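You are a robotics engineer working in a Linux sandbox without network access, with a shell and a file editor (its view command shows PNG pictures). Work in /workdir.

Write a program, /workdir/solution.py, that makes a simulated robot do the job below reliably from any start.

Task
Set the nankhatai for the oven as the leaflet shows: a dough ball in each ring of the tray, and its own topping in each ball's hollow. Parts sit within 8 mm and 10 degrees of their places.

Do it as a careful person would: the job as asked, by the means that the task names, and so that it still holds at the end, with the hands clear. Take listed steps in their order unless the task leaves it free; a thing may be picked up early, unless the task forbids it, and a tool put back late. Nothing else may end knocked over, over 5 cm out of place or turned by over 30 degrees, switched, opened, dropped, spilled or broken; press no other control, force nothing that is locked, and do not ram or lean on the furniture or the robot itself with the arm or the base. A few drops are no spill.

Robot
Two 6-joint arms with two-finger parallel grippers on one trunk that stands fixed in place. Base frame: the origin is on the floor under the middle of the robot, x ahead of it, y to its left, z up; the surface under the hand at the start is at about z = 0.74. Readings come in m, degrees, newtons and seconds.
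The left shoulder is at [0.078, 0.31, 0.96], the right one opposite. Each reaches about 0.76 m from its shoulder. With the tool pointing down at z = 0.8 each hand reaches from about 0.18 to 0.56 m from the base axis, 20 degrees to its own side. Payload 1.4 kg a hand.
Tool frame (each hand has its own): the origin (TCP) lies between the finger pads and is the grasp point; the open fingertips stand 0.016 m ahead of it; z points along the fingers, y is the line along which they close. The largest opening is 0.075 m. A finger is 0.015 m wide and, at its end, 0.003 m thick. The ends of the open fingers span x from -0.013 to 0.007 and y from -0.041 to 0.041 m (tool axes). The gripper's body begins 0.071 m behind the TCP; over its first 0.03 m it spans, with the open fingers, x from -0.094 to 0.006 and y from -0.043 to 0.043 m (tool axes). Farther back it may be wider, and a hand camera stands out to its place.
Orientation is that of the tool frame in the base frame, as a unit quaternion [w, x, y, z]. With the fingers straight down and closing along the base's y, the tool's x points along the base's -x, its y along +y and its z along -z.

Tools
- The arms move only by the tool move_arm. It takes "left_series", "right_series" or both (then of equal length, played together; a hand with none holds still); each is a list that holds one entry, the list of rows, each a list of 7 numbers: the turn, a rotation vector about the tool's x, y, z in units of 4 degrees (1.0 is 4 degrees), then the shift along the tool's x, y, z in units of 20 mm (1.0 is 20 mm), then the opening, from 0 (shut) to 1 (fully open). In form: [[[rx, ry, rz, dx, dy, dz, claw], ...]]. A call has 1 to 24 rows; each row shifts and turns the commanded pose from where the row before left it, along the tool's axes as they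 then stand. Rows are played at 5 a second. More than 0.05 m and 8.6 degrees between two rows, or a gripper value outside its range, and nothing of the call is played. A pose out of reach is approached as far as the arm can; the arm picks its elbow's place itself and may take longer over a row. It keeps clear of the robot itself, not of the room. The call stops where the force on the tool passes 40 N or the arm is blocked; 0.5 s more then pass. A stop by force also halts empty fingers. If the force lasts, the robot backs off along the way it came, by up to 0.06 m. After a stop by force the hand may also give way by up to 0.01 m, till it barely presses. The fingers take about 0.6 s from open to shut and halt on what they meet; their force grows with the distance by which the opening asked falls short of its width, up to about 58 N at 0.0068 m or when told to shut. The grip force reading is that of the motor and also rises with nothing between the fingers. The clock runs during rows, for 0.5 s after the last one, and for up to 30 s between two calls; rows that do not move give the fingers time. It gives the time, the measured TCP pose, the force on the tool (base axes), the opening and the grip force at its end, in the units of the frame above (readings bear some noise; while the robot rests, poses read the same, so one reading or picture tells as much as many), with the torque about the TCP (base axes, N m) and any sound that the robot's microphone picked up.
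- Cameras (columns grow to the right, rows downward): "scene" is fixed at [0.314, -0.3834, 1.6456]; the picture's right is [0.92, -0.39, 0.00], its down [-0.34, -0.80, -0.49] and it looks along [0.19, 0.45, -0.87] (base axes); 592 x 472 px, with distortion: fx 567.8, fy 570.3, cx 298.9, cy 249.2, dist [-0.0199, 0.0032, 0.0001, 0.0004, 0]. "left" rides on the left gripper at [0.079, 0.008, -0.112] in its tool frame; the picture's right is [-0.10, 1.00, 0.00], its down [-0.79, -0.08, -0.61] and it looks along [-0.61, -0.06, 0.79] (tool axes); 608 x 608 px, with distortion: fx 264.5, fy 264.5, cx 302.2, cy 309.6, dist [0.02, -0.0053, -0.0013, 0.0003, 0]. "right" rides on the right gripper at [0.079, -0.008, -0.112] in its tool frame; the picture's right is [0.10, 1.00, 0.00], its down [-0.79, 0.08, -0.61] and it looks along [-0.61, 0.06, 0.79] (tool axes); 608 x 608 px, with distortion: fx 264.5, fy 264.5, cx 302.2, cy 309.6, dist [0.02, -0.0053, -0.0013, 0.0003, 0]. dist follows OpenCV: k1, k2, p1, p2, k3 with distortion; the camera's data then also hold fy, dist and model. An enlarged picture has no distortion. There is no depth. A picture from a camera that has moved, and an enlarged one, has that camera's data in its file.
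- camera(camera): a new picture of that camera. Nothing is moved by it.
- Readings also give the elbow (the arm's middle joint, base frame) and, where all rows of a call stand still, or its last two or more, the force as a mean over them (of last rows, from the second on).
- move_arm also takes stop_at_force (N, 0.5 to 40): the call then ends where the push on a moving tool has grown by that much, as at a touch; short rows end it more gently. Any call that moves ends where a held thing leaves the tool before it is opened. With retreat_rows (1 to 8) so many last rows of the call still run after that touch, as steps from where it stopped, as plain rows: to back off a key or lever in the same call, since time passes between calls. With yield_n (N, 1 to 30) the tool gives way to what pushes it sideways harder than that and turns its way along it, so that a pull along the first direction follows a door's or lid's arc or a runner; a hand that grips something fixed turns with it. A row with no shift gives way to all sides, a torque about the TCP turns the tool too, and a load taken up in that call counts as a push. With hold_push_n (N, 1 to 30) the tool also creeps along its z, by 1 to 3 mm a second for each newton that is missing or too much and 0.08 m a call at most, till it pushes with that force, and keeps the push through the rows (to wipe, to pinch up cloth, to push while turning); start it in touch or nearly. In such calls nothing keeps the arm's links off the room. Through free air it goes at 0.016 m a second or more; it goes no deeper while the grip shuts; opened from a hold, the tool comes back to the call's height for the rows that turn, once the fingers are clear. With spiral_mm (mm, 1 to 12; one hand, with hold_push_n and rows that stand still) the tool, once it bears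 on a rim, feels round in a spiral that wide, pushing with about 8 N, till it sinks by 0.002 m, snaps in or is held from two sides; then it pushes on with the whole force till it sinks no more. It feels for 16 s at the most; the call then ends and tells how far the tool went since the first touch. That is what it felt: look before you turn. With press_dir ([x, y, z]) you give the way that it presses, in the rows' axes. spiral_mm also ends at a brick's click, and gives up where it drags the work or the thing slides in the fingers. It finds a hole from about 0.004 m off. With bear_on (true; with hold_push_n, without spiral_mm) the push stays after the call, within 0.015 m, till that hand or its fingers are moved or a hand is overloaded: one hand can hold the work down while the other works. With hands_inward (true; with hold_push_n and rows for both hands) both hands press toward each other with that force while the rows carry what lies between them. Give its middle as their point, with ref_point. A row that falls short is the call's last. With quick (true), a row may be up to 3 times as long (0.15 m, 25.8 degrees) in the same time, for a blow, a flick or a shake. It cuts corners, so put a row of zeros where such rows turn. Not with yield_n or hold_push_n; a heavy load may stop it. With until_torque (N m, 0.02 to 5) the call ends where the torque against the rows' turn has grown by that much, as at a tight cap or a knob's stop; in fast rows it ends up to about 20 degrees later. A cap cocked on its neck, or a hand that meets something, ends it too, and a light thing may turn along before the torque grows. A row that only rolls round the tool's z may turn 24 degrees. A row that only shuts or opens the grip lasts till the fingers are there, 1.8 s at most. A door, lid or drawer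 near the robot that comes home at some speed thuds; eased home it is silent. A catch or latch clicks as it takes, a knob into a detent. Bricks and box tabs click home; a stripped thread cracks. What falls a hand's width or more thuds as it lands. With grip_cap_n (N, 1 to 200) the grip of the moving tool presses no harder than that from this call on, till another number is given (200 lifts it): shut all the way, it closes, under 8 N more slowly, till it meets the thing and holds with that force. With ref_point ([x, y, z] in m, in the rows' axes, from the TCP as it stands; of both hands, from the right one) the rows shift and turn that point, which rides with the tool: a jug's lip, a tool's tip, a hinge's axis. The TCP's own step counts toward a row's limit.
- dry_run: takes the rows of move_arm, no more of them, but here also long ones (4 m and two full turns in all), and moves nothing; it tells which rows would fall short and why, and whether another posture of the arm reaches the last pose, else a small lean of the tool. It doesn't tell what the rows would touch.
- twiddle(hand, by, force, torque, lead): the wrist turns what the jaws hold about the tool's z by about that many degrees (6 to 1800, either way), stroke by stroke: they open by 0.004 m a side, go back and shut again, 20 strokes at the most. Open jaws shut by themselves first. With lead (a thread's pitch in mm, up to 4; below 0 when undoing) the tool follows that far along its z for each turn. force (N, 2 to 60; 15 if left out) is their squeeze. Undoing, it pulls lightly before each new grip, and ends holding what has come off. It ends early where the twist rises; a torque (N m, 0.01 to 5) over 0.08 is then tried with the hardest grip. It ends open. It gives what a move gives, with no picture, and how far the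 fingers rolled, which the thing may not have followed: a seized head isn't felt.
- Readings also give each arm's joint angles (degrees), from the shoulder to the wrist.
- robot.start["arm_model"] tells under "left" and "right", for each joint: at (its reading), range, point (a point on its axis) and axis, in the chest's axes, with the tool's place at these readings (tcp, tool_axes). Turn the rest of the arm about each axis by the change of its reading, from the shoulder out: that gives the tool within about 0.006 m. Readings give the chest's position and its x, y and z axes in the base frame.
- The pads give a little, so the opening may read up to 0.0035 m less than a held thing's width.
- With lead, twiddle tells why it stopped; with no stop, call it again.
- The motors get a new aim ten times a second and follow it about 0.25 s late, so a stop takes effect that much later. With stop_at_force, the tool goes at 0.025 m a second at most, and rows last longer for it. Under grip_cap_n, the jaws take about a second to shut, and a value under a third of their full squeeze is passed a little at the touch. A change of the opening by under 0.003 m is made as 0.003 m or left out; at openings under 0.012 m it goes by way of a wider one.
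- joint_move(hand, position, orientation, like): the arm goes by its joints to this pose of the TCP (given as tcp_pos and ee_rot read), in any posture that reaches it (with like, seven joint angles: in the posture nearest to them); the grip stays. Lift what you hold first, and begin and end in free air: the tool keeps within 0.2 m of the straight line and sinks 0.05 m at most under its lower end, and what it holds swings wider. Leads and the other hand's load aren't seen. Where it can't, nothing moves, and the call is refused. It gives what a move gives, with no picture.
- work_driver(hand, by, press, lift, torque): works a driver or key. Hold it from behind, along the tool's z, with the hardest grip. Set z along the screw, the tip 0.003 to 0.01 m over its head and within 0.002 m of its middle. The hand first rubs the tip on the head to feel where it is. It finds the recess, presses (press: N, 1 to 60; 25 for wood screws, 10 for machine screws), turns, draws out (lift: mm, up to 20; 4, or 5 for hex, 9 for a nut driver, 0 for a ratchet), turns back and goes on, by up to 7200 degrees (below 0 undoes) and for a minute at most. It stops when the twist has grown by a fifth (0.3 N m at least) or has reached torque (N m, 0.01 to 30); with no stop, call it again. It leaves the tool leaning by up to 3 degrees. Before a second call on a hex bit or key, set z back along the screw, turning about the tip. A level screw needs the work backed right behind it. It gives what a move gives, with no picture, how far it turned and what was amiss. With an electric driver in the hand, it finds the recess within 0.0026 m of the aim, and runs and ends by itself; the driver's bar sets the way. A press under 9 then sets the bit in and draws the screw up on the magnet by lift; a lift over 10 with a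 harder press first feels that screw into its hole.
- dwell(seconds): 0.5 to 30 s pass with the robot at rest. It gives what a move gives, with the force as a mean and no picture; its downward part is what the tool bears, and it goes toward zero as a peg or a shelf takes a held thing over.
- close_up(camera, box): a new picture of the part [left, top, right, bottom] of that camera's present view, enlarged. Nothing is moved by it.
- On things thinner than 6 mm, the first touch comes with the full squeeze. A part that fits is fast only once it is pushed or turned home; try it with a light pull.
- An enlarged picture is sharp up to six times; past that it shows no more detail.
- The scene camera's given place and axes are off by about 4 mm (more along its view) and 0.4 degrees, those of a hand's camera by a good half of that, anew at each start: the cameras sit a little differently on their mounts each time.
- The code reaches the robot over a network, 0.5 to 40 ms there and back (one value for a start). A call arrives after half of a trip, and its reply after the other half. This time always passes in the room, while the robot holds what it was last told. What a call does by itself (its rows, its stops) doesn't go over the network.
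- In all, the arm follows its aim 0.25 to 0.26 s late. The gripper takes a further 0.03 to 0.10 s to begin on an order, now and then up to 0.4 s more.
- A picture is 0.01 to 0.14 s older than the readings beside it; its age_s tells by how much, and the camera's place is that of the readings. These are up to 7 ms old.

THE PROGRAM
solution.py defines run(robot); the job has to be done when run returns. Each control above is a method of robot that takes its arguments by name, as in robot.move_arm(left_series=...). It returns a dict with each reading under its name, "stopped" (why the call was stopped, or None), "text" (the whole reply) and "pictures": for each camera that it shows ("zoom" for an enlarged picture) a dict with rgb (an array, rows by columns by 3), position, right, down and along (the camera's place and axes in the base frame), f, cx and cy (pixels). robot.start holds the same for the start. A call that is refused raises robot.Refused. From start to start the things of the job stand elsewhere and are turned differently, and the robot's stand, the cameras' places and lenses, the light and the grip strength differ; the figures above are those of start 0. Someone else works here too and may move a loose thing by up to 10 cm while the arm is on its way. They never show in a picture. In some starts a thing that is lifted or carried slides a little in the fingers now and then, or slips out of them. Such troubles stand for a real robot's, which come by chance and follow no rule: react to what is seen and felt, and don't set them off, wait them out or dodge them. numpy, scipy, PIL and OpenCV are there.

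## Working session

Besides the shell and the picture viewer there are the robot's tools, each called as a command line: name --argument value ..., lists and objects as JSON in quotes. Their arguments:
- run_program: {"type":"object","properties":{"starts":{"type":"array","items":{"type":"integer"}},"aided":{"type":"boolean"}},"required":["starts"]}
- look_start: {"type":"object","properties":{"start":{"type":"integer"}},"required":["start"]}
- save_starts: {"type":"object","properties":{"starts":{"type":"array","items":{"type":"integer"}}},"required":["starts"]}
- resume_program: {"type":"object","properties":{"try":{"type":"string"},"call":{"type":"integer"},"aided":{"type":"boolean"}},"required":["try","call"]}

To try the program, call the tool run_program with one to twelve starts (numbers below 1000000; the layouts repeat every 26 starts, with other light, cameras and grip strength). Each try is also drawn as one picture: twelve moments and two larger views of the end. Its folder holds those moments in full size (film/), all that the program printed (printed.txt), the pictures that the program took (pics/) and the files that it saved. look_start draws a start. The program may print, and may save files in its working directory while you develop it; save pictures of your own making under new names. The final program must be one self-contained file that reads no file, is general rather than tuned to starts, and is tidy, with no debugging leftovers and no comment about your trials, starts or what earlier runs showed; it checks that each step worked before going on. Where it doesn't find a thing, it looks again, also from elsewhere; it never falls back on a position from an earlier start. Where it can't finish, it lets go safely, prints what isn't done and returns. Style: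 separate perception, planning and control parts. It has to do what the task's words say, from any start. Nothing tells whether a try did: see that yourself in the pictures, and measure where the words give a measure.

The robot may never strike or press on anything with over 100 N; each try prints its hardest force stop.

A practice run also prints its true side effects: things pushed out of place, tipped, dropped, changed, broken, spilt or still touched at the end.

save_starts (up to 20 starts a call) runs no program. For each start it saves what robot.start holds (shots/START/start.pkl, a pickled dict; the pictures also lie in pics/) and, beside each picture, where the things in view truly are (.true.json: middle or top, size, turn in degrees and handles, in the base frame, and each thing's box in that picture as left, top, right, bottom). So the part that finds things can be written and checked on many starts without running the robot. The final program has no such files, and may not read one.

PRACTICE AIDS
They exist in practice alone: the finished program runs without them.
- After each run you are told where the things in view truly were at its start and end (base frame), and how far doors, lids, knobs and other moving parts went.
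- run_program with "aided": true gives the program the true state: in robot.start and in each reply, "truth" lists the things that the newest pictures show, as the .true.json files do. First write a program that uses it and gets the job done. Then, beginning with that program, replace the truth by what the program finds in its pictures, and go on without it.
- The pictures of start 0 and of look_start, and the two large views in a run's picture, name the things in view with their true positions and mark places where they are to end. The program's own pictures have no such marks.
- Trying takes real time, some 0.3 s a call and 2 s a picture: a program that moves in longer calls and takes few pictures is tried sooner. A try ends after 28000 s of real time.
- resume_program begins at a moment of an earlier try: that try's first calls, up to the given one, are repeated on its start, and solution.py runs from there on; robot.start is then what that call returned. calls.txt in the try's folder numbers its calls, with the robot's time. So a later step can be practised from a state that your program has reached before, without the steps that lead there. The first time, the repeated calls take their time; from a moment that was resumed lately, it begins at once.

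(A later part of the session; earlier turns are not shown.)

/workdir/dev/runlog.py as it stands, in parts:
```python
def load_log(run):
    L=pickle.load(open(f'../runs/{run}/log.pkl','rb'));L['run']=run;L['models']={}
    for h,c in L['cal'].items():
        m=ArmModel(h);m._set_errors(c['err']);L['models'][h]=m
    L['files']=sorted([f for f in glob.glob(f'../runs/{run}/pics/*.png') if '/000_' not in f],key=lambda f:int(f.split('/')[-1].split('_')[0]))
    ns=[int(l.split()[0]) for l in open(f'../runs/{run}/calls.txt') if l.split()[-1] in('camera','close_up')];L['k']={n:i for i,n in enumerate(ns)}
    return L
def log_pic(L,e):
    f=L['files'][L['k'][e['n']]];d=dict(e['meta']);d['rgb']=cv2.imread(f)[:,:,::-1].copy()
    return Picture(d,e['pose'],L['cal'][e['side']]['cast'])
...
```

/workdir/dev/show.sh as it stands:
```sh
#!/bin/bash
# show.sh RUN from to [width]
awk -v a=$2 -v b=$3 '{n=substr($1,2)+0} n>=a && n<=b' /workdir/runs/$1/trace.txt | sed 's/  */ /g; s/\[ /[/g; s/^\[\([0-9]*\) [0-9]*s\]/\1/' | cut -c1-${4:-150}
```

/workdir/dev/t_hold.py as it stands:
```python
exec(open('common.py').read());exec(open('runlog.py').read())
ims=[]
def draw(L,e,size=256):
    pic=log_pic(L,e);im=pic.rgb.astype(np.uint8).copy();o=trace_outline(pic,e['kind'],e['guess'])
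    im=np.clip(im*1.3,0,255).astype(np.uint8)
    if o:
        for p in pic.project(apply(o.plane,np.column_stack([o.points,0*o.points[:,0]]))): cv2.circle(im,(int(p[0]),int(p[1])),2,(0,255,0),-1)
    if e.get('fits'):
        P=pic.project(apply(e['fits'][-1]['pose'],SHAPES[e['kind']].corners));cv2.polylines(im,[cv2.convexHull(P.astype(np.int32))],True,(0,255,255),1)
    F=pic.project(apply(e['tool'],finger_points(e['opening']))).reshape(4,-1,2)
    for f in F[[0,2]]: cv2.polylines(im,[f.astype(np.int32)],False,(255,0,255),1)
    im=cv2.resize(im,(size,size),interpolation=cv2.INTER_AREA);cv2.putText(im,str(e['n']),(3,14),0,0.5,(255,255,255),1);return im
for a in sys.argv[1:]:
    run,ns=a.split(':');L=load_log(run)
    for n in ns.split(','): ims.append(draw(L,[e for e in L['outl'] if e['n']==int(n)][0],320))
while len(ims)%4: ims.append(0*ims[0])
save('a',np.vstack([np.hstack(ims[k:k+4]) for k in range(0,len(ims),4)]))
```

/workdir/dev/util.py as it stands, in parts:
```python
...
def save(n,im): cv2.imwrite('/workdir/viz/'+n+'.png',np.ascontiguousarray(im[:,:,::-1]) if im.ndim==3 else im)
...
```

```bash
cd /workdir; for s in 6 0 18 2; do echo == $s; grep -E 'EXP| G ' runs/024_start$s/trace.txt | sed 's/^\[[0-9]* [0-9]*s\] //; s/G [a-z]* //; s/ open / o/; s/\/0.[01]N//g'; done
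```

```text
== 6
EXP cocoa 41.400000000000006
r0 58.90 q 39.90 d 0.0 40.20/5.6s 40.20/0.3N/1.1s o48.00/0.9s
r0 48.00 q 39.00 d 0.2 39.40/0.8N/0.8s 39.40/0.2N/1.1s o48.40/1.0s
r0 48.40 q 39.40 d 0.4 40.20/0.7N/5.5s 40.20/0.4N/1.1s o48.40/0.8s
r0 48.40 q 39.40 d -0.2 39.40/0.4N/0.9s 39.40/1.2s o48.40/0.9s
r0 48.40 q 38.40 d 0.0 38.60/0.7N/1.1s! 38.60/1.7N/1.1s o48.40/0.9s
r0 48.40 q 38.40 d 0.2 38.60/0.5N/1.0s! 38.60/1.0N/1.2s o48.80/0.3N/0.9s
r0 48.80 q 38.80 d 0.4 40.20/1.7s 39.40/0.5N/1.2s o48.40/0.9s
r0 48.40 q 38.40 d -0.2 38.20/1.0s! 38.20/0.6N/1.2s o48.00/0.9s
r0 48.00 q 37.00 d 0.0 37.10/0.3N/0.9s 37.10/0.8N/1.2s o48.40/0.9s
r0 48.40 q 37.40 d 0.2 37.40/0.4N/1.0s 37.40/0.4N/1.1s o48.40/0.9s
r0 48.40 q 37.40 d 0.4 37.40/1.2N/1.0s 37.40/0.7N/1.1s o48.40/1.1s
r0 48.40 q 37.40 d -0.2 37.40/1.0s! 37.40/0.6N/1.2s o48.40/0.9s
r0 48.40 q 39.40 d 0.0 39.40/0.9s 39.40/1.2s o48.40/0.7s
r0 48.40 q 39.40 d 0.2 39.40/0.2N/1.0s 39.40/1.1s o48.40/0.9s
r0 48.40 q 39.40 d 0.4 39.40/0.2N/1.0s 39.40/1.1s o48.40/0.9s
r0 48.40 q 39.40 d -0.2 39.40/1.2s 39.40/1.1s o48.40/0.9s
r0 48.40 q 38.40 d 0.0 38.20/1.2s 38.20/1.1s o48.40/1.0s
r0 48.40 q 38.40 d 0.2 38.20/0.7s 38.20/1.1s o48.40/1.0s
r0 48.40 q 38.40 d 0.4 38.20/0.9s 38.20/1.2s o48.40/0.9s
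r0 48.40 q 38.40 d -0.2 38.20/0.2N/0.9s 38.20/1.2s o48.40/0.9s
r0 48.40 q 37.40 d 0.0 37.40/0.3N/1.1s 37.40/0.5N/1.2s o48.40/0.9s
r0 48.40 q 37.40 d 0.2 37.40/0.3N/1.0s 37.40/0.6N/1.1s o48.40/0.9s
r0 48.40 q 37.40 d 0.4 37.40/0.3N/1.0s 37.40/0.2N/1.1s o48.80/1.0s
r0 48.80 q 37.80 d -0.2 37.40/0.6N/0.9s 37.80/0.4N/1.1s o48.80/1.0s
EXP cherry 17.84600750472859
r0 35.90 q 16.90 d 0.0 17.20/2.0N/0.9s 17.20/1.9N/1.1s o25.40/1.0s
r0 25.40 q 17.40 d 0.2 17.50/1.5N/0.7s 17.50/0.8N/1.1s o24.60/1.0s
r0 24.60 q 17.60 d 0.4 17.50/0.4N/1.1s 17.50/0.6N/1.2s o24.60/0.7s
r0 24.60 q 17.60 d -0.2 17.90/0.2N/5.6s 17.90/0.4N/1.1s o25.00/0.2N/0.9s
r0 25.00 q 17.00 d 0.0 17.20/2.2N/1.0s 17.20/2.6N/1.1s o25.40/1.0s
r0 25.40 q 17.40 d 0.2 17.50/1.3N/0.7s 17.50/1.5N/1.1s o24.60/0.2N/0.8s
r0 24.60 q 17.60 d 0.4 18.30/0.7s 18.30/1.2s o25.40/0.7s
r0 25.40 q 17.40 d -0.2 16.80/1.7s 16.80/1.1s o25.00/0.9s
== 0
EXP pistachio 20.2
r0 38.10 q 19.10 d 0.0 19.40/2.4N/1.0s 19.40/2.4N/1.1s o27.30/0.8s
r0 27.30 q 19.30 d 0.2 19.70/1.6N/0.9s 19.70/1.2N/1.2s o27.80/0.7s
r0 27.80 q 18.80 d 0.4 18.40/8.0N/1.1s 18.40/8.4N/1.2s o27.30/0.2N/0.7s
r0 27.30 q 19.30 d -0.2 18.40/8.4N/0.9s 18.40/8.5N/1.2s o27.30/0.9s
r0 27.30 q 18.30 d 0.0 18.90/3.6N/1.0s 18.90/3.8N/1.1s o27.00/0.9s
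r0 27.00 q 18.00 d 0.2 18.90/4.4N/0.8s 18.90/5.0N/1.1s o26.70/1.0s
r0 26.70 q 18.70 d 0.4 19.20/3.6N/1.1s! 19.20/2.3N/1.1s o27.30/0.2N/1.0s
r0 27.30 q 18.30 d -0.2 18.10/10.8N/1.0s! 18.10/10.7N/1.1s o27.30/1.0s
r0 27.30 q 17.30 d 0.0 18.60/7.2N/0.7s 18.60/7.2N/1.1s o27.50/1.0s
r0 27.50 q 17.50 d 0.2 18.60/6.8N/0.9s 18.60/6.1N/1.1s o27.50/0.2N/0.8s
r0 27.50 q 17.50 d 0.4 18.60/6.4N/0.9s 18.60/6.1N/1.2s o27.50/0.7s
r0 27.50 q 17.50 d -0.2 18.10/10.3N/0.9s 18.10/10.2N/1.2s o27.30/0.9s
r0 27.30 q 19.30 d 0.0 19.40/2.2N/1.0s 19.40/2.2N/1.1s o27.50/0.9s
r0 27.50 q 19.50 d 0.2 19.70/1.3N/1.0s 19.70/1.7N/1.1s o27.80/1.0s
r0 27.80 q 18.80 d 0.4 19.20/2.4N/0.7s 19.20/2.9N/1.1s o27.30/1.0s
r0 27.30 q 19.30 d -0.2 18.90/1.6s 18.90/1.2s o26.70/0.7s
r0 26.70 q 18.70 d 0.0 18.90/0.9s 18.90/1.2s o26.70/0.9s
r0 26.70 q 18.70 d 0.2 18.90/1.0s 18.90/1.1s o26.70/0.9s
r0 26.70 q 18.70 d 0.4 18.90/1.0s 18.90/1.1s o26.70/1.0s
r0 26.70 q 18.70 d -0.2 18.90/0.2N/0.9s 18.90/0.2N/1.1s o26.70/1.0s
r0 26.70 q 16.70 d 0.0 17.00/0.9N/1.1s 17.00/0.4N/1.2s o27.00/0.9s
r0 27.00 q 17.00 d 0.2 17.00/1.1s 17.00/0.8N/1.2s o27.00/0.9s
r0 27.00 q 17.00 d 0.4 17.00/0.2N/0.9s 17.00/1.2s o27.00/0.9s
r0 27.00 q 17.00 d -0.2 17.00/0.7N/5.6s 17.00/0.4N/1.1s o27.00/1.0s
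EXP rose 41.400000000000006
r0 59.10 q 38.10 d 0.0 38.10/0.9N/1.7s! 38.10/0.9N/1.1s o48.30/1.0s
r0 48.30 q 38.30 d 0.2 38.30/1.0N/1.1s! 38.30/1.1N/1.1s o48.30/1.0s
r0 48.30 q 38.30 d 0.4 38.60/0.8N/1.0s! 38.60/1.1N/1.1s o48.60/1.0s
r0 48.60 q 38.60 d -0.2 33.80/5.3N/1.0s! 38.60/0.5N/1.2s o48.60/0.9s
r0 48.60 q 36.60 d 0.0 36.70/1.3N/1.2s! 36.70/0.8N/1.2s o48.60/0.7s
r0 48.60 q 36.60 d 0.2 37.00/0.9N/1.1s! 37.00/1.0N/1.2s o47.80/0.2N/0.9s
r0 47.80 q 36.80 d 0.4 37.00/0.4N/1.1s! 37.00/1.3N/1.1s o48.10/0.9s
r0 48.10 q 36.10 d -0.2 36.20/1.1s! 36.20/0.2N/1.1s o48.30/1.0s
r0 48.30 q 38.30 d 0.0 38.10/0.2N/0.9s 38.10/1.1s o48.30/1.0s
r0 48.30 q 38.30 d 0.2 38.10/0.7s 38.10/1.1s o48.30/1.0s
r0 48.30 q 38.30 d 0.4 38.10/0.9s 38.10/0.2N/1.2s o48.30/0.7s
r0 48.30 q 38.30 d -0.2 38.10/1.0s 38.10/1.1s o48.30/0.9s
r0 48.30 q 36.30 d 0.0 36.20/1.0N/1.0s 36.20/0.7N/1.1s o48.30/0.9s
r0 48.30 q 36.30 d 0.2 36.50/0.6N/1.0s 36.50/1.2s o48.30/0.7s
r0 48.30 q 36.30 d 0.4 36.50/0.4N/0.9s 36.50/0.8N/1.2s o48.60/0.7s
r0 48.60 q 36.60 d -0.2 36.50/0.2N/5.5s 36.50/0.7N/1.2s o48.60/0.9s
== 18
EXP pistachio 11.45
r0 29.20 q 10.20 d 0.0 10.80/1.6N/1.7s 10.80/2.4N/1.1s o18.60/0.7s
r0 18.60 q 10.60 d 0.2 10.80/0.5N/0.9s 10.80/1.2N/1.1s o18.90/0.9s
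r0 18.90 q 10.90 d 0.4 11.00/1.0N/0.9s 11.00/0.6N/1.1s o18.20/1.0s
r0 18.20 q 10.20 d -0.2 9.20/19.8N/0.8s! 9.20/20.0N/1.1s o18.20/0.7s
r0 18.20 q 9.20 d 0.0 9.70/7.2N/1.3s 9.70/7.3N/1.2s o18.60/1.1s
r0 18.60 q 9.60 d 0.2 10.10/4.3N/0.9s 10.10/4.1N/1.1s o18.20/0.9s
r0 18.20 q 9.20 d 0.4 9.20/17.4N/0.9s 9.90/4.7N/1.7s o18.90/0.9s
r0 18.90 q 9.90 d -0.2 9.20/20.2N/0.9s! 9.00/20.0N/1.1s o17.90/0.9s
r0 17.90 q 8.90 d 0.0 9.70/8.4N/1.0s 9.70/7.7N/1.1s o18.60/0.9s
r0 18.60 q 8.60 d 0.2 6.40/42.0N/0.9s! 9.40/1.2s o18.40/0.9s
r0 18.40 q 8.40 d 0.4 8.70/0.9s 8.70/1.1s o18.90/0.7s
r0 18.90 q 8.90 d -0.2 9.70/0.9s 9.70/1.1s o18.60/1.0s
r0 18.60 q 10.60 d 0.0 10.60/0.9s 10.60/1.1s o18.60/0.9s
r0 18.60 q 10.60 d 0.2 10.60/0.7s 10.60/1.1s o18.60/0.9s
r0 18.60 q 10.60 d 0.4 10.60/0.9s 10.60/1.2s o18.60/0.9s
r0 18.60 q 10.60 d -0.2 10.60/0.7s 10.60/1.1s o18.60/0.7s
r0 18.60 q 9.60 d 0.0 9.20/0.9s 9.20/1.1s o18.20/0.9s
r0 18.20 q 9.20 d 0.2 8.50/0.3N/1.0s 8.50/0.4N/1.1s o18.40/0.9s
r0 18.40 q 9.40 d 0.4 9.00/0.2N/0.7s 9.00/1.1s o17.90/0.9s
r0 17.90 q 9.90 d -0.2 9.90/0.9s 9.90/1.1s o19.10/1.0s
r0 19.10 q 8.10 d 0.0 8.30/1.2N/0.9s 8.30/0.5N/1.1s o18.20/0.9s
r0 18.20 q 8.20 d 0.2 8.50/0.2N/0.9s 8.50/0.3N/1.1s o18.40/0.9s
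r0 18.40 q 8.40 d 0.4 9.00/1.0s 9.00/1.1s o17.90/0.9s
r0 17.90 q 8.90 d -0.2 8.00/0.9N/0.9s 8.00/0.8N/1.1s o18.20/0.9s
EXP cherry 17.84600750472859
r0 36.10 q 17.10 d 0.0 17.30/1.8N/0.9s 17.30/1.8N/1.1s o25.30/0.7s
r0 25.30 q 17.30 d 0.2 17.50/1.1N/0.9s 17.50/1.0N/1.1s o24.60/0.9s
r0 24.60 q 17.60 d 0.4 17.70/1.0N/1.0s 17.70/0.7N/1.1s o24.60/0.7s
r0 24.60 q 17.60 d -0.2 17.70/0.7N/0.7s 17.70/0.7N/1.1s o24.80/0.9s
r0 24.80 q 16.80 d 0.0 17.30/2.3N/1.0s 17.30/1.9N/1.1s o25.30/0.7s
r0 25.30 q 17.30 d 0.2 17.50/1.0N/0.7s 17.50/1.3N/1.1s o24.40/0.9s
r0 24.40 q 17.40 d 0.4 17.70/0.5N/0.9s 17.70/1.3N/1.2s o24.60/0.9s
r0 24.60 q 17.60 d -0.2 17.70/0.7N/5.5s 17.70/1.1s o24.60/0.7s
== 2
EXP almond 13.849999999999998
r0 32.10 q 13.10 d 0.0 13.40/1.5N/5.5s 13.40/1.3N/1.1s o20.60/0.7s
r0 20.60 q 12.60 d 0.2 12.60/0.9s 12.60/1.1s o20.60/0.2N/0.9s
r0 20.60 q 12.60 d 0.4 12.60/0.8s 12.60/0.2N/1.1s o20.60/0.9s
r0 20.60 q 12.60 d -0.2 12.60/1.1s 12.60/1.1s o20.60/0.9s
r0 20.60 q 11.60 d 0.0 11.50/1.0s 11.50/1.1s o20.60/0.9s
r0 20.60 q 11.60 d 0.2 11.50/1.1s 11.50/1.1s o20.60/0.7s
r0 20.60 q 11.60 d 0.4 12.60/0.9s 12.60/1.2s o20.60/0.2N/0.9s
r0 20.60 q 11.60 d -0.2 11.50/0.9s 11.50/1.1s o20.60/0.7s
r0 20.60 q 12.60 d 0.0 12.60/0.9s 12.60/1.1s o20.60/0.2N/0.9s
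r0 20.60 q 12.60 d 0.2 12.60/1.0s 12.60/1.1s o20.60/0.9s
r0 20.60 q 12.60 d 0.4 12.60/0.7s 12.60/1.1s o20.60/0.9s
r0 20.60 q 12.60 d -0.2 12.60/0.9s 12.60/1.1s o20.60/1.0s
r0 20.60 q 11.60 d 0.0 11.50/0.9s 11.50/1.1s o20.60/0.7s
r0 20.60 q 11.60 d 0.2 11.50/0.2N/0.9s 11.50/1.1s o20.60/1.0s
r0 20.60 q 11.60 d 0.4 12.60/0.9s 12.60/1.1s o20.60/0.7s
r0 20.60 q 11.60 d -0.2 11.50/0.7s 11.50/1.1s o20.60/0.9s
EXP almond 23.400000000000002
r0 35.10 q 22.10 d 0.0 22.70/4.6N/0.9s 22.70/4.6N/1.1s o30.70/1.3s
r0 30.70 q 22.70 d 0.2 23.10/1.9N/0.9s 23.10/1.6N/1.1s o30.00/0.2N/0.8s
r0 30.00 q 22.00 d 0.4 22.70/4.0N/0.9s 22.70/3.9N/1.1s o30.70/0.9s
r0 30.70 q 22.70 d -0.2 22.50/12.0N/0.9s 22.50/12.2N/1.1s o30.40/1.0s
r0 30.40 q 21.40 d 0.0 22.50/7.1N/0.9s 22.50/6.3N/1.1s o30.40/0.9s
r0 30.40 q 21.40 d 0.2 22.70/5.8N/0.9s 22.70/5.9N/1.2s o30.70/0.9s
r0 30.70 q 21.70 d 0.4 21.60/53.6N/1.1s! 21.60/53.9N/1.1s o30.70/0.9s
r0 30.70 q 21.70 d -0.2 22.50/6.5N/1.5s 22.50/6.6N/1.1s o30.40/1.2s
r0 30.40 q 22.40 d 0.0 22.30/14.2N/1.1s 22.30/13.4N/1.1s o30.20/1.0s
r0 30.20 q 22.20 d 0.2 22.90/2.9N/0.9s 22.90/2.8N/1.1s o30.90/0.7s
r0 30.90 q 22.90 d 0.4 23.10/2.1N/0.9s 23.10/2.1N/1.1s o30.00/1.0s
r0 30.00 q 22.00 d -0.2 21.60/53.9N/1.3s! 21.60/53.9N/1.1s o30.70/0.9s
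r0 30.70 q 21.70 d 0.0 22.70/5.1N/1.0s 22.70/5.9N/1.1s o30.70/0.9s
r0 30.70 q 21.70 d 0.2 22.70/6.0N/0.9s 22.70/6.2N/1.1s o30.70/0.9s
r0 30.70 q 21.70 d 0.4 21.60/53.8N/1.2s! 21.60/54.6N/1.1s o30.70/1.1s
r0 30.70 q 21.70 d -0.2 22.50/7.6N/1.5s 22.50/7.6N/1.1s o30.40/0.9s
```

```bash
cd /workdir/dev; cat runlog.py common.py; python - <<'E'
exec(open('common.py').read());exec(open('runlog.py').read())
L=load_log('023_start6')
ims=[]
for e in L['views']:
    if 720<e['n']<775: print(e['n'],e['k']); ims.append(log_pic(L,e).rgb.astype(np.uint8))
save('a',np.hstack(ims[:2]))
print(L['table'][1])
print([t for e in L['outl'] if e['n']==729 for t in e['truth']])
E
```

```text
def load_log(run):
    L=pickle.load(open(f'../runs/{run}/log.pkl','rb'));L['run']=run;L['models']={}
    for h,c in L['cal'].items():
        m=ArmModel(h);m._set_errors(c['err']);L['models'][h]=m
    L['files']=sorted([f for f in glob.glob(f'../runs/{run}/pics/*.png') if '/000_' not in f],key=lambda f:int(f.split('/')[-1].split('_')[0]))
    ns=[int(l.split()[0]) for l in open(f'../runs/{run}/calls.txt') if l.split()[-1] in('camera','close_up')];L['k']={n:i for i,n in enumerate(ns)}
    return L
def log_pic(L,e):
    f=L['files'][L['k'][e['n']]];d=dict(e['meta']);d['rgb']=cv2.imread(f)[:,:,::-1].copy()
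    return Picture(d,e['pose'],L['cal'][e['side']]['cast'])
def log_view(L,e): return TableView(log_pic(L,e),L['models'][e['side']].mount,e['opening'],e['load'])
def stitched(V,W):
    im=np.zeros(TABLE.shape+(3,),np.float32);w=np.zeros(TABLE.shape)+1e-9
    for v in V:
        P=v.grid.points(BOARD_Z);k=v.shows(P)/length(P-v.eye)**8;im[v.window]+=v.picture.sample(P)*k[...,None];w[v.window]+=k
    im=(im/w[...,None]).astype(np.uint8).copy();P=TABLE.points(TABLE_Z)
    for b in W.boards+[(W.tray,TRAY_SIZE)]: im[abs(inside_plate(*b,P))<0.0006]=(0,255,255)
    im[W.clutter&~morph(W.clutter,'narrow',2*MM)]=(255,0,255)
    for p in W.parts: c=TABLE.cells(p.centre);cv2.circle(im,(int(c[1]),int(c[0])),24 if p.shape is BALL else 13,(255,255,255),1)
    for v in V: c=TABLE.cells(v.eye);cv2.circle(im,(int(c[1]),int(c[0])),5,(0,255,0),-1)
    return im[::-1,::-1]
import sys,pickle,json,time,glob
sys.path.insert(0,'/workdir/dev')
exec(''.join(open(f).read() for f in sorted(glob.glob('/workdir/src/*.py'))))
from util import loadpic,save,scat
np.set_printoptions(precision=1,suppress=True,linewidth=220,floatmode='fixed',sign=' ')
721 302
727 305
736 309
750 314
755 317
760 320
765 323
770 326
[(array([[ 1.0, -0.1,  0.0,  0.5],
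       [ 0.1,  1.0,  0.0, -0.1],
       [ 0.0,  0.0,  1.0,  0.7],
       [ 0.0,  0.0,  0.0,  1.0]]), array([ 0.2,  0.2])), (array([[ 0.0, -1.0,  0.0,  0.5],
       [ 1.0,  0.0,  0.0,  0.4],
       [ 0.0,  0.0,  1.0,  0.7],
       [ 0.0,  0.0,  0.0,  1.0]]), array([ 0.2,  0.2]))]
[{'name': 'lined oven tray', 'centre': [0.54, 0.125, 0.746], 'size': [0.29, 0.24, 0.013], 'yaw': -90.0, 'tilt': 0, 'foot_top_z': [0.74, 0.753]}, {'name': 'cardamom dough ball', 'centre': [0.602, 0.124, 0.752], 'size': [0.041, 0.04, 0.017], 'yaw': 160.0, 'tilt': 0, 'foot_top_z': [0.744, 0.761]}, {'name': 'whole almond', 'centre': [0.606, 0.124, 0.762], 'size': [0.024, 0.014, 0.009], 'yaw': -89.0, 'tilt': 0, 'foot_top_z': [0.757, 0.766]}, {'name': 'cardamom dough ball', 'centre': [0.607, 0.04, 0.752], 'size': [0.041, 0.04, 0.017], 'yaw': -114.0, 'tilt': 0, 'foot_top_z': [0.744, 0.761]}, {'name': 'whole almond', 'centre': [0.61, 0.041, 0.762], 'size': [0.024, 0.014, 0.009], 'yaw': -85.0, 'tilt': 0, 'foot_top_z': [0.757, 0.766]}, {'name': 'cardamom dough ball', 'centre': [0.608, 0.211, 0.752], 'size': [0.041, 0.04, 0.017], 'yaw': -137.0, 'tilt': 0, 'foot_top_z': [0.744, 0.761]}, {'name': 'whole almond', 'centre': [0.61, 0.211, 0.762], 'size': [0.024, 0.014, 0.009], 'yaw': -91.0, 'tilt': 0, 'foot_top_z': [0.757, 0.766]}, {'name': 'rose dough ball', 'centre': [0.539, 0.21, 0.752], 'size': [0.041, 0.04, 0.017], 'yaw': 96.0, 'tilt': 0, 'foot_top_z': [0.744, 0.761]}, {'name': 'candied cherry', 'centre': [0.54, 0.209, 0.764], 'size': [0.018, 0.018, 0.014], 'yaw': 111.0, 'tilt': 0, 'foot_top_z': [0.757, 0.771]}, {'name': 'rose dough ball', 'centre': [0.54, 0.126, 0.752], 'size': [0.041, 0.04, 0.017], 'yaw': -166.0, 'tilt': 0, 'foot_top_z': [0.744, 0.761]}, {'name': 'candied cherry', 'centre': [0.539, 0.04,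 0.764], 'size': [0.018, 0.018, 0.014], 'yaw': 55.0, 'tilt': 0, 'foot_top_z': [0.757, 0.771]}, {'name': 'rose dough ball', 'centre': [0.538, 0.041, 0.752], 'size': [0.041, 0.04, 0.017], 'yaw': -136.0, 'tilt': 0, 'foot_top_z': [0.744, 0.761]}, {'name': 'candied cherry', 'centre': [0.54, 0.124, 0.764], 'size': [0.018, 0.018, 0.014], 'yaw': 44.0, 'tilt': 0, 'foot_top_z': [0.757, 0.771]}, {'name': 'cocoa dough ball', 'centre': [0.474, 0.126, 0.752], 'size': [0.041, 0.04, 0.017], 'yaw': -54.0, 'tilt': 0, 'foot_top_z': [0.744, 0.761]}, {'name': 'pistachio kernel', 'centre': [0.563, -0.21, 0.753], 'size': [0.02, 0.011, 0.01], 'yaw': -87.0, 'tilt': 0, 'foot_top_z': [0.748, 0.758]}, {'name': 'cocoa dough ball', 'centre': [0.472, 0.21, 0.752], 'size': [0.041, 0.04, 0.017], 'yaw': -97.0, 'tilt': 0, 'foot_top_z': [0.744, 0.761]}]
```

View /workdir/viz/a.png

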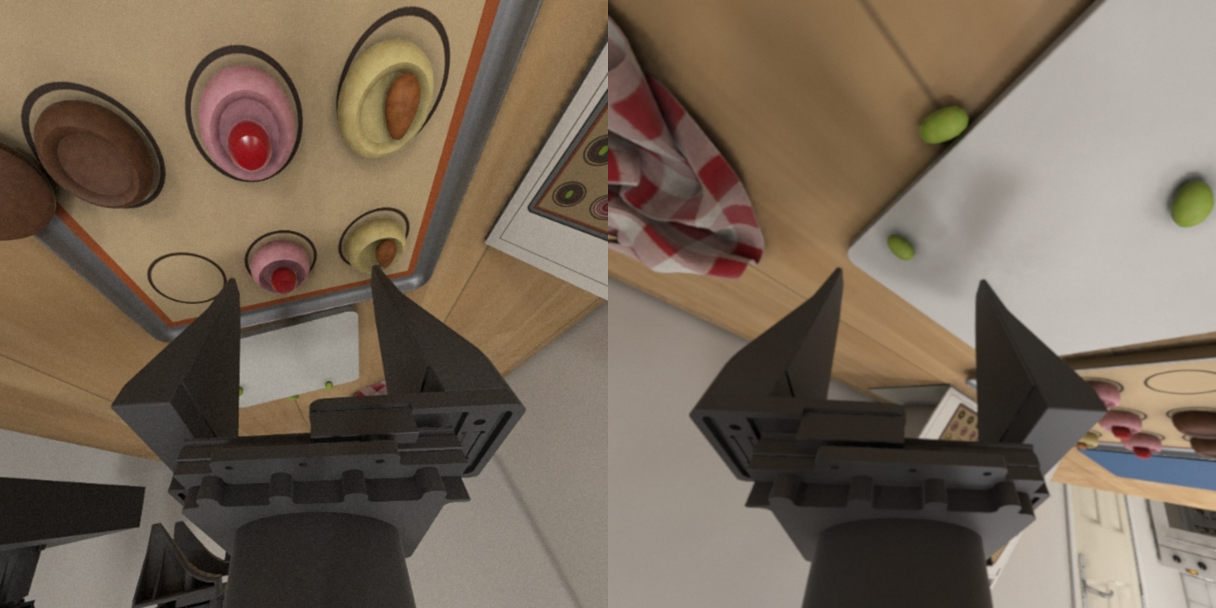

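```bash
cd /workdir; dev/show.sh 023_start1 300 2000 135 | grep -vE 'settle True|hold \[|slip stop|observe|opening|remeasure.*ok' | head -90
```

```text
319 inspect cocoa [463.8 84.2 752.5] t0 yaw140 7,79 | err [-3.3 -84.6 0.5] true t0 dyaw 0 PLACE off [-1.2 1.4 0.0] turn 0.0 ring 7
325 inspect cocoa [616.7 455.4 756.5] t0 yaw-0 64 | err [-1.3 1.3 0.5] true t0 dyaw 0 
325 PLAN cocoa left w41.4 gap9.0 y22 p35 r0 r0.15 -> ring 8 [464.6 -2.2 752.5] t0 yaw-60 y-38 p35 r0 drop 0.8 risk 0.22 1.5s
348 inspect cocoa [463.0 -2.0 752.5] t0 yaw-63 BAD15,46 | err [1.3 -0.8 0.5] true t0 dyaw 0 PLACE off [-1.6 0.2 0.0] turn 0.0 ring 8
357 inspect almond [424.5 -161.9 744.6] t1 yaw96 5,20 | err [1.6 -1.0 0.6] true t0 dyaw -0 
357 PLAN almond right w23.4 gap6.0 y4 p47 r1 r0.88 -> ring None [330.0 -30.0 744.5] t0 yaw-165 y103 p46 r0 drop 0.8 risk 1.85 2.9s
366 TRANSFER FAILED
373 inspect almond [428.9 -161.3 744.0] t2 yaw96 8,17 | err [2.0 -1.4 0.0] true t0 dyaw 1 
373 PLAN NONE almond
373 CLEAR cherry [438.1 -196.6 755.0] False
378 inspect cherry [443.2 -196.2 755.0] t0 yaw0 42 | err [2.6 -1.2 0.0] true t0 dyaw 0 
378 PLAN NONE almond
378 CLEAR almond [463.9 -121.0 752.0] False
383 inspect almond [468.5 -120.1 752.5] t0 yaw84 15 | err [1.4 0.1 0.5] true t0 dyaw -0 
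383 PLAN NONE almond
383 CLEAR almond [468.5 -120.1 752.5] True
383 PLAN almond right w13.8 gap9.0 y84 p0 r-0 r0.12 -> ring None [300.0 -120.0 744.5] t0 yaw105 y105 p0 r-0 drop 0.8 risk 0.38 1.9s
408 inspect almond [301.4 -120.8 744.5] t0 yaw105 13 | err [2.4 -2.5 0.5] true t0 dyaw 0 
408 PLAN almond left w23.4 gap9.0 y-165 p22 r-0 r0.44 -> ring 0 [601.4 167.8 762.5] t1 yaw-90 y-0 p23 r0 drop 3.0 risk 0.66 2.8s
441 inspect almond [601.8 170.0 762.5] t0 yaw-91 19 | err [0.3 1.9 0.5] true t0 dyaw -1 PLACE off [0.5 2.2 -0.0] turn 0.5 ring 0
441 PLAN NONE almond
441 CLEAR cherry [443.2 -196.2 755.0] True
441 PLAN cherry right w17.8 gap9.0 y-8 p2 r-0 r0.05 -> ring None [300.0 -90.0 747.0] t0 yaw135 y127 p2 r-0 drop 0.8 risk 0.31 1.3s
465 inspect cherry [298.3 -91.7 747.0] t0 yaw135 62 | err [2.1 -2.4 0.0] true t0 dyaw 0 
471 inspect almond [644.6 -131.7 744.5] t177 yaw-87 15 | err [1.6 1.4 0.5] true t180 dyaw 1 
471 PLAN almond right w23.4 gap3.0 y3 p38 r-1 r0.55 -> ring None [360.0 -300.0 746.8] t103 yaw-17 y74 p-42 r-4 drop 1.9 risk 5.59 1.2s
478 TRANSFER FAILED
484 inspect almond [648.7 -135.2 744.7] t169 yaw-71 14 | err [1.7 -0.2 0.7] true t180 dyaw 1 
484 PLAN almond right w23.4 gap6.0 y19 p45 r-0 r0.42 -> ring None [330.0 -240.0 747.6] t106 yaw-143 y-53 p-39 r-15 drop 5.0 risk 5.71 1
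511 inspect almond [329.7 -239.9 749.0] MIRAGE BAD3,BAD99,BAD2,BAD2 | err [9.2 -6.5 5.0] true t180 dyaw -7
513 no outline almond [633.0 -352.2 744.0]
516 no outline almond [633.0 -352.2 744.0]
519 no outline almond [633.0 -352.2 744.0]
522 no outline almond [633.0 -352.2 744.0]
525 no outline almond [633.0 -352.2 744.0]
526 inspect almond [633.0 -352.2 744.0] MIRAGE | err [207.1 -191.2 0.0] true t0 dyaw -96
528 no outline almond [610.9 -376.5 744.0]
531 no outline almond [610.9 -376.5 744.0]
534 no outline almond [610.9 -376.5 744.0]
537 no outline almond [610.9 -376.5 744.0]
540 no outline almond [610.9 -376.5 744.0]
541 inspect almond [610.9 -376.5 744.0] MIRAGE | err [185.2 -215.6 0.0] true t0 dyaw -96
543 no outline almond [667.8 -333.9 744.0]
546 no outline almond [667.8 -333.9 744.0]
549 no outline almond [667.8 -333.9 744.0]
553 no outline almond [667.8 -333.9 744.0]
556 no outline almond [667.8 -333.9 744.0]
557 inspect almond [667.8 -333.9 744.0] MIRAGE | err [241.9 -172.7 0.0] true t0 dyaw -96
559 no outline almond [610.6 -322.4 744.0]
562 no outline almond [610.6 -322.4 744.0]
565 no outline almond [610.6 -322.4 744.0]
568 no outline almond [610.6 -322.4 744.0]
571 no outline almond [610.6 -322.4 744.0]
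572 inspect almond [610.6 -322.4 744.0] MIRAGE | err [184.6 -161.5 0.0] true t0 dyaw -96
574 no outline almond [588.7 -399.2 744.0]
577 no outline almond [588.7 -399.2 744.0]
580 no outline almond [588.7 -399.2 744.0]
583 no outline almond [588.7 -399.2 744.0]
586 no outline almond [588.7 -399.2 744.0]
587 inspect almond [588.7 -399.2 744.0] MIRAGE | err [163.1 -238.4 0.0] true t0 dyaw -96
589 no outline almond [615.5 -423.5 744.0]
592 no outline almond [615.5 -423.5 744.0]
595 no outline almond [615.5 -423.5 744.0]
598 no outline almond [615.5 -423.5 744.0]
601 no outline almond [615.5 -423.5 744.0]
602 inspect almond [615.5 -423.5 744.0] MIRAGE | err [190.0 -262.6 0.0] true t0 dyaw -96
604 no outline almond [746.1 -360.9 744.0]
608 no outline almond [746.1 -360.9 744.0]
611 no outline almond [746.1 -360.9 744.0]
614 no outline almond [746.1 -360.9 744.0]
617 no outline almond [746.1 -360.9 744.0]
618 inspect almond [746.1 -360.9 744.0] MIRAGE | err [320.2 -199.3 0.0] true t0 dyaw -96
620 no outline almond [711.2 -339.9 744.0]
623 no outline almond [711.2 -339.9 744.0]
626 no outline almond [711.2 -339.9 744.0]
629 no outline almond [711.2 -339.9 744.0]
632 no outline almond [711.2 -339.9 744.0]
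633 inspect almond [711.2 -339.9 744.0] GONE | err [285.3 -178.4 0.0] true t0 dyaw -96
636 no outline almond [705.7 -357.8 744.0]
639 no outline almond [705.7 -357.8 744.0]
642 no outline almond [705.7 -357.8 744.0]
645 no outline almond [705.7 -357.8 744.0]
648 no outline almond [705.7 -357.8 744.0]
649 inspect almond [705.7 -357.8 744.0] MIRAGE | err [279.9 -196.4 0.0] true t0 dyaw -96
651 no outline almond [719.0 -413.9 744.0]
654 no outline almond [719.0 -413.9 744.0]
657 no outline almond [719.0 -413.9 744.0]
658 inspect almond [719.0 -413.9 744.0] GONE | err [293.4 -252.5 0.0] true t0 dyaw -96
660 no outline almond [723.1 -402.0 744.0]
663 no outline almond [723.1 -402.0 744.0]
```

```bash
cd /workdir; dev/show.sh 023_start1 355 378 150; dev/show.sh 023_start1 469 512 190; cd dev; python t_hold.py 023_start1:357,360,373,471,484,505,508,511; cp ../viz/a.png ../viz/b.png;  python - <<'E'
exec(open('common.py').read());exec(open('runlog.py').read())
L=load_log('023_start1')
ims=[]
for e in L['views']:
    if 350<e['n']<358 or 466<e['n']<512: print(e['n'],end=' '); ims.append(cv2.resize(log_pic(L,e).rgb.astype(np.uint8),(420,420),interpolation=cv2.INTER_AREA))
while len(ims)<6: ims.append(0*ims[0])
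save('a',np.vstack([np.hstack(ims[:3]),np.hstack(ims[3:6])]))
E
```

```text
357 inspect almond [424.5 -161.9 744.6] t1 yaw96 5,20 | err [1.6 -1.0 0.6] true t0 dyaw -0 
357 PLAN almond right w23.4 gap6.0 y4 p47 r1 r0.88 -> ring None [330.0 -30.0 744.5] t0 yaw-165 y103 p46 r0 drop 0.8 risk 1.85 2.9s
360 remeasure almond [-1.5 1.3 0.2] ok | err [0.1 0.3 0.8] true t0 dyaw -0
363 settle True calls 3 miss [0.4 0.8 -1.3] rot [-0.0 0.1 0.3] elbow 145 F [-3.2, -1.2, 4.3]
364 slip stop
364 opening 21.9 -> 19.7 calls 1 0.9s grip 0.0
365 opening 35.4 -> 35.6 calls 1 0.9s grip 0.1
366 TRANSFER FAILED
373 inspect almond [428.9 -161.3 744.0] t2 yaw96 8,17 | err [2.0 -1.4 0.0] true t0 dyaw 1 
373 PLAN NONE almond
373 CLEAR cherry [438.1 -196.6 755.0] False
378 inspect cherry [443.2 -196.2 755.0] t0 yaw0 42 | err [2.6 -1.2 0.0] true t0 dyaw 0 
378 PLAN NONE almond
378 CLEAR almond [463.9 -121.0 752.0] False
471 inspect almond [644.6 -131.7 744.5] t177 yaw-87 15 | err [1.6 1.4 0.5] true t180 dyaw 1 
471 PLAN almond right w23.4 gap3.0 y3 p38 r-1 r0.55 -> ring None [360.0 -300.0 746.8] t103 yaw-17 y74 p-42 r-4 drop 1.9 risk 5.59 1.2s
473 remeasure almond [-0.7 -0.4 0.6] ok | err [0.9 0.9 1.1] true t180 dyaw 1
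475 settle True calls 2 miss [-0.2 0.2 0.1] rot [0.2 -0.1 0.1] elbow 69 F [-4.4, -1.2, 1.0]
476 opening 21.9 -> 21.9 calls 1 0.9s grip 0.0
477 opening 29.4 -> 30.0 calls 1 1.1s grip 0.1
478 TRANSFER FAILED
484 inspect almond [648.7 -135.2 744.7] t169 yaw-71 14 | err [1.7 -0.2 0.7] true t180 dyaw 1 
484 PLAN almond right w23.4 gap6.0 y19 p45 r-0 r0.42 -> ring None [330.0 -240.0 747.6] t106 yaw-143 y-53 p-39 r-15 drop 5.0 risk 5.71 1.5s
486 remeasure almond [0.3 0.7 0.0] ok | err [2.0 0.6 0.7] true t180 dyaw 1
487 settle True calls 1 miss [-0.5 0.6 0.5] rot [0.8 -0.0 0.4] elbow 81 F [-3.5, -0.8, 1.6]
488 opening 21.9 -> 22.7 calls 1 0.9s grip 5.0
489 hold [0.8 0.8 0.2] [-3.5 12.1 -0.2] BAD,ok w22.7/5.0N t178 | err [2.5 1.1 -0.1] true t180 dyaw -0
493 hold [-0.0 0.1 -0.1] [-0.1 -0.0 0.1] ok w22.7/5.1N t129 | err [3.1 -0.6 0.0] true t131 dyaw 0
496 hold [0.0 0.0 -0.0] [-0.1 -0.0 0.1] ok w22.7/5.4N t109 | err [3.2 -2.1 0.7] true t111 dyaw -0
497 settle True calls 1 miss [-0.3 0.1 -0.1] rot [-0.1 0.0 0.3] elbow 108 F [-2.6, 0.8, 0.9]
498 opening 30.4 -> 30.5 calls 1 1.0s grip 0.0
511 inspect almond [329.7 -239.9 749.0] MIRAGE BAD3,BAD99,BAD2,BAD2 | err [9.2 -6.5 5.0] true t180 dyaw -7
353 468 481 492 495 502 Traceback (most recent call last):
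  File "/workdir/dev/t_hold.py", line 15, in <module>
    for n in ns.split(','): ims.append(draw(L,[e for e in L['outl'] if e['n']==int(n)][0],320))
                                              ~~~~~~~~~~~~~~~~~~~~~~~~~~~~~~~~~~~~~~~~^^^
IndexError: list index out of range
```

View /workdir/viz/a.png

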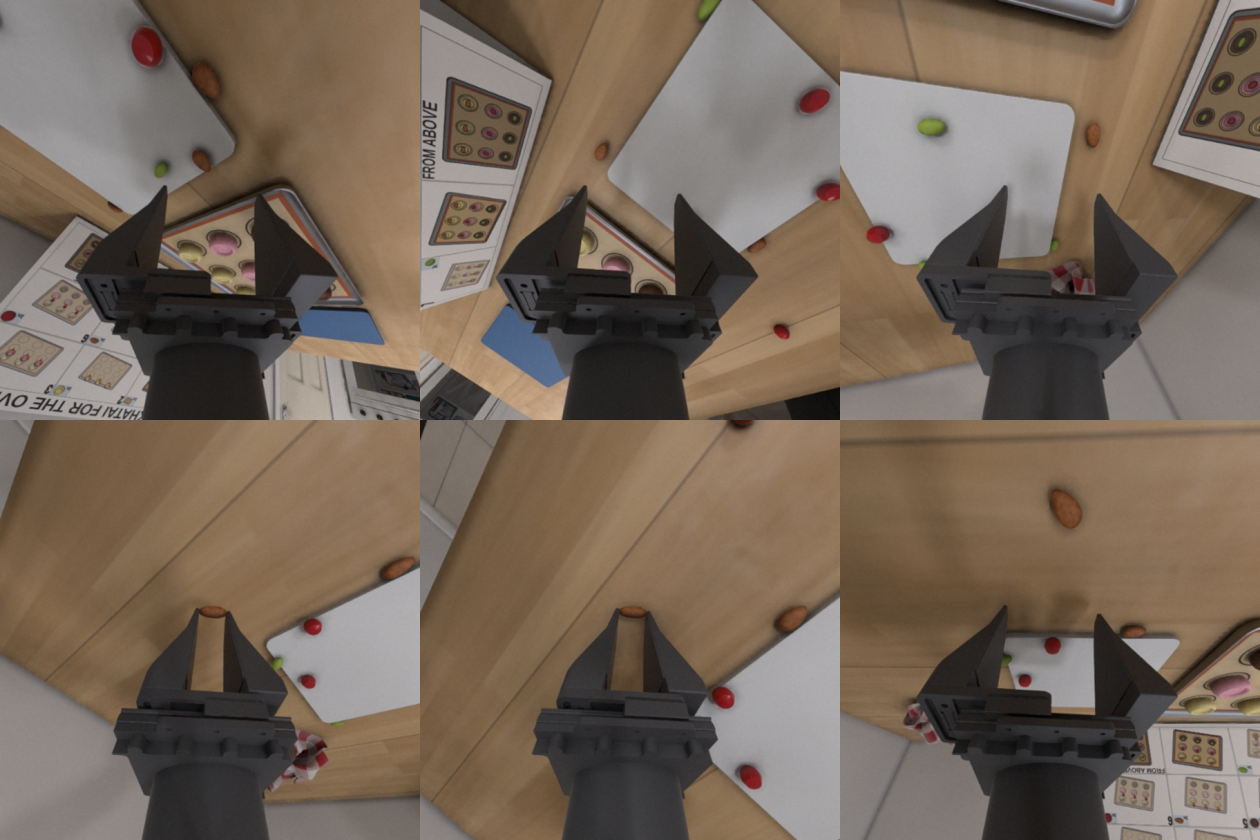

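View /workdir/viz/b.png

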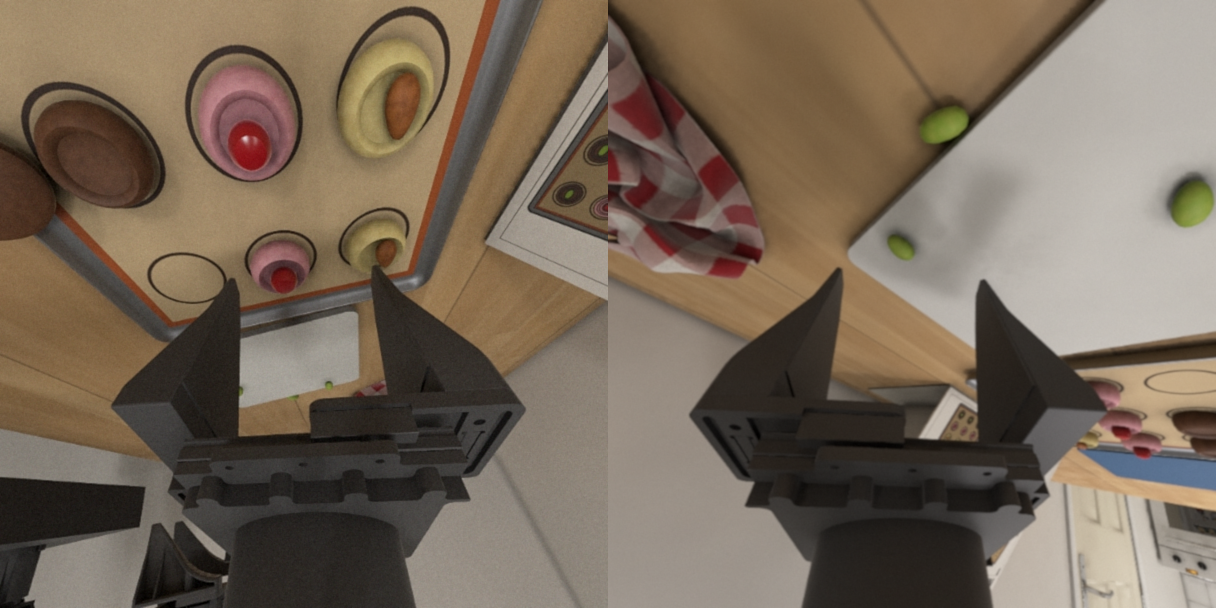

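```bash
cd /workdir/dev; python - <<'E'
exec(open('common.py').read());exec(open('runlog.py').read())
L=load_log('023_start1')
print([e['n'] for e in L['outl'] if 350<e['n']<520])
E
python t_hold.py 023_start1:352,357,360,467,501,505,508,511 2>&1 | tail -3
```

```text
[352, 355, 357, 360, 368, 371, 373, 375, 378, 380, 383, 385, 391, 395, 398, 405, 408, 412, 419, 423, 427, 438, 441, 444, 449, 453, 457, 462, 465, 467, 471, 473, 480, 484, 486, 489, 493, 496, 501, 504, 506, 509, 511, 513, 516, 519]
    for n in ns.split(','): ims.append(draw(L,[e for e in L['outl'] if e['n']==int(n)][0],320))
                                              ~~~~~~~~~~~~~~~~~~~~~~~~~~~~~~~~~~~~~~~~^^^
IndexError: list index out of range
```

```bash
cd /workdir/dev; python t_hold.py 023_start1:352,357,360,467,501,504,506,509,511,513,528,559 2>&1 | tail -3
```

```text
(no output)
```

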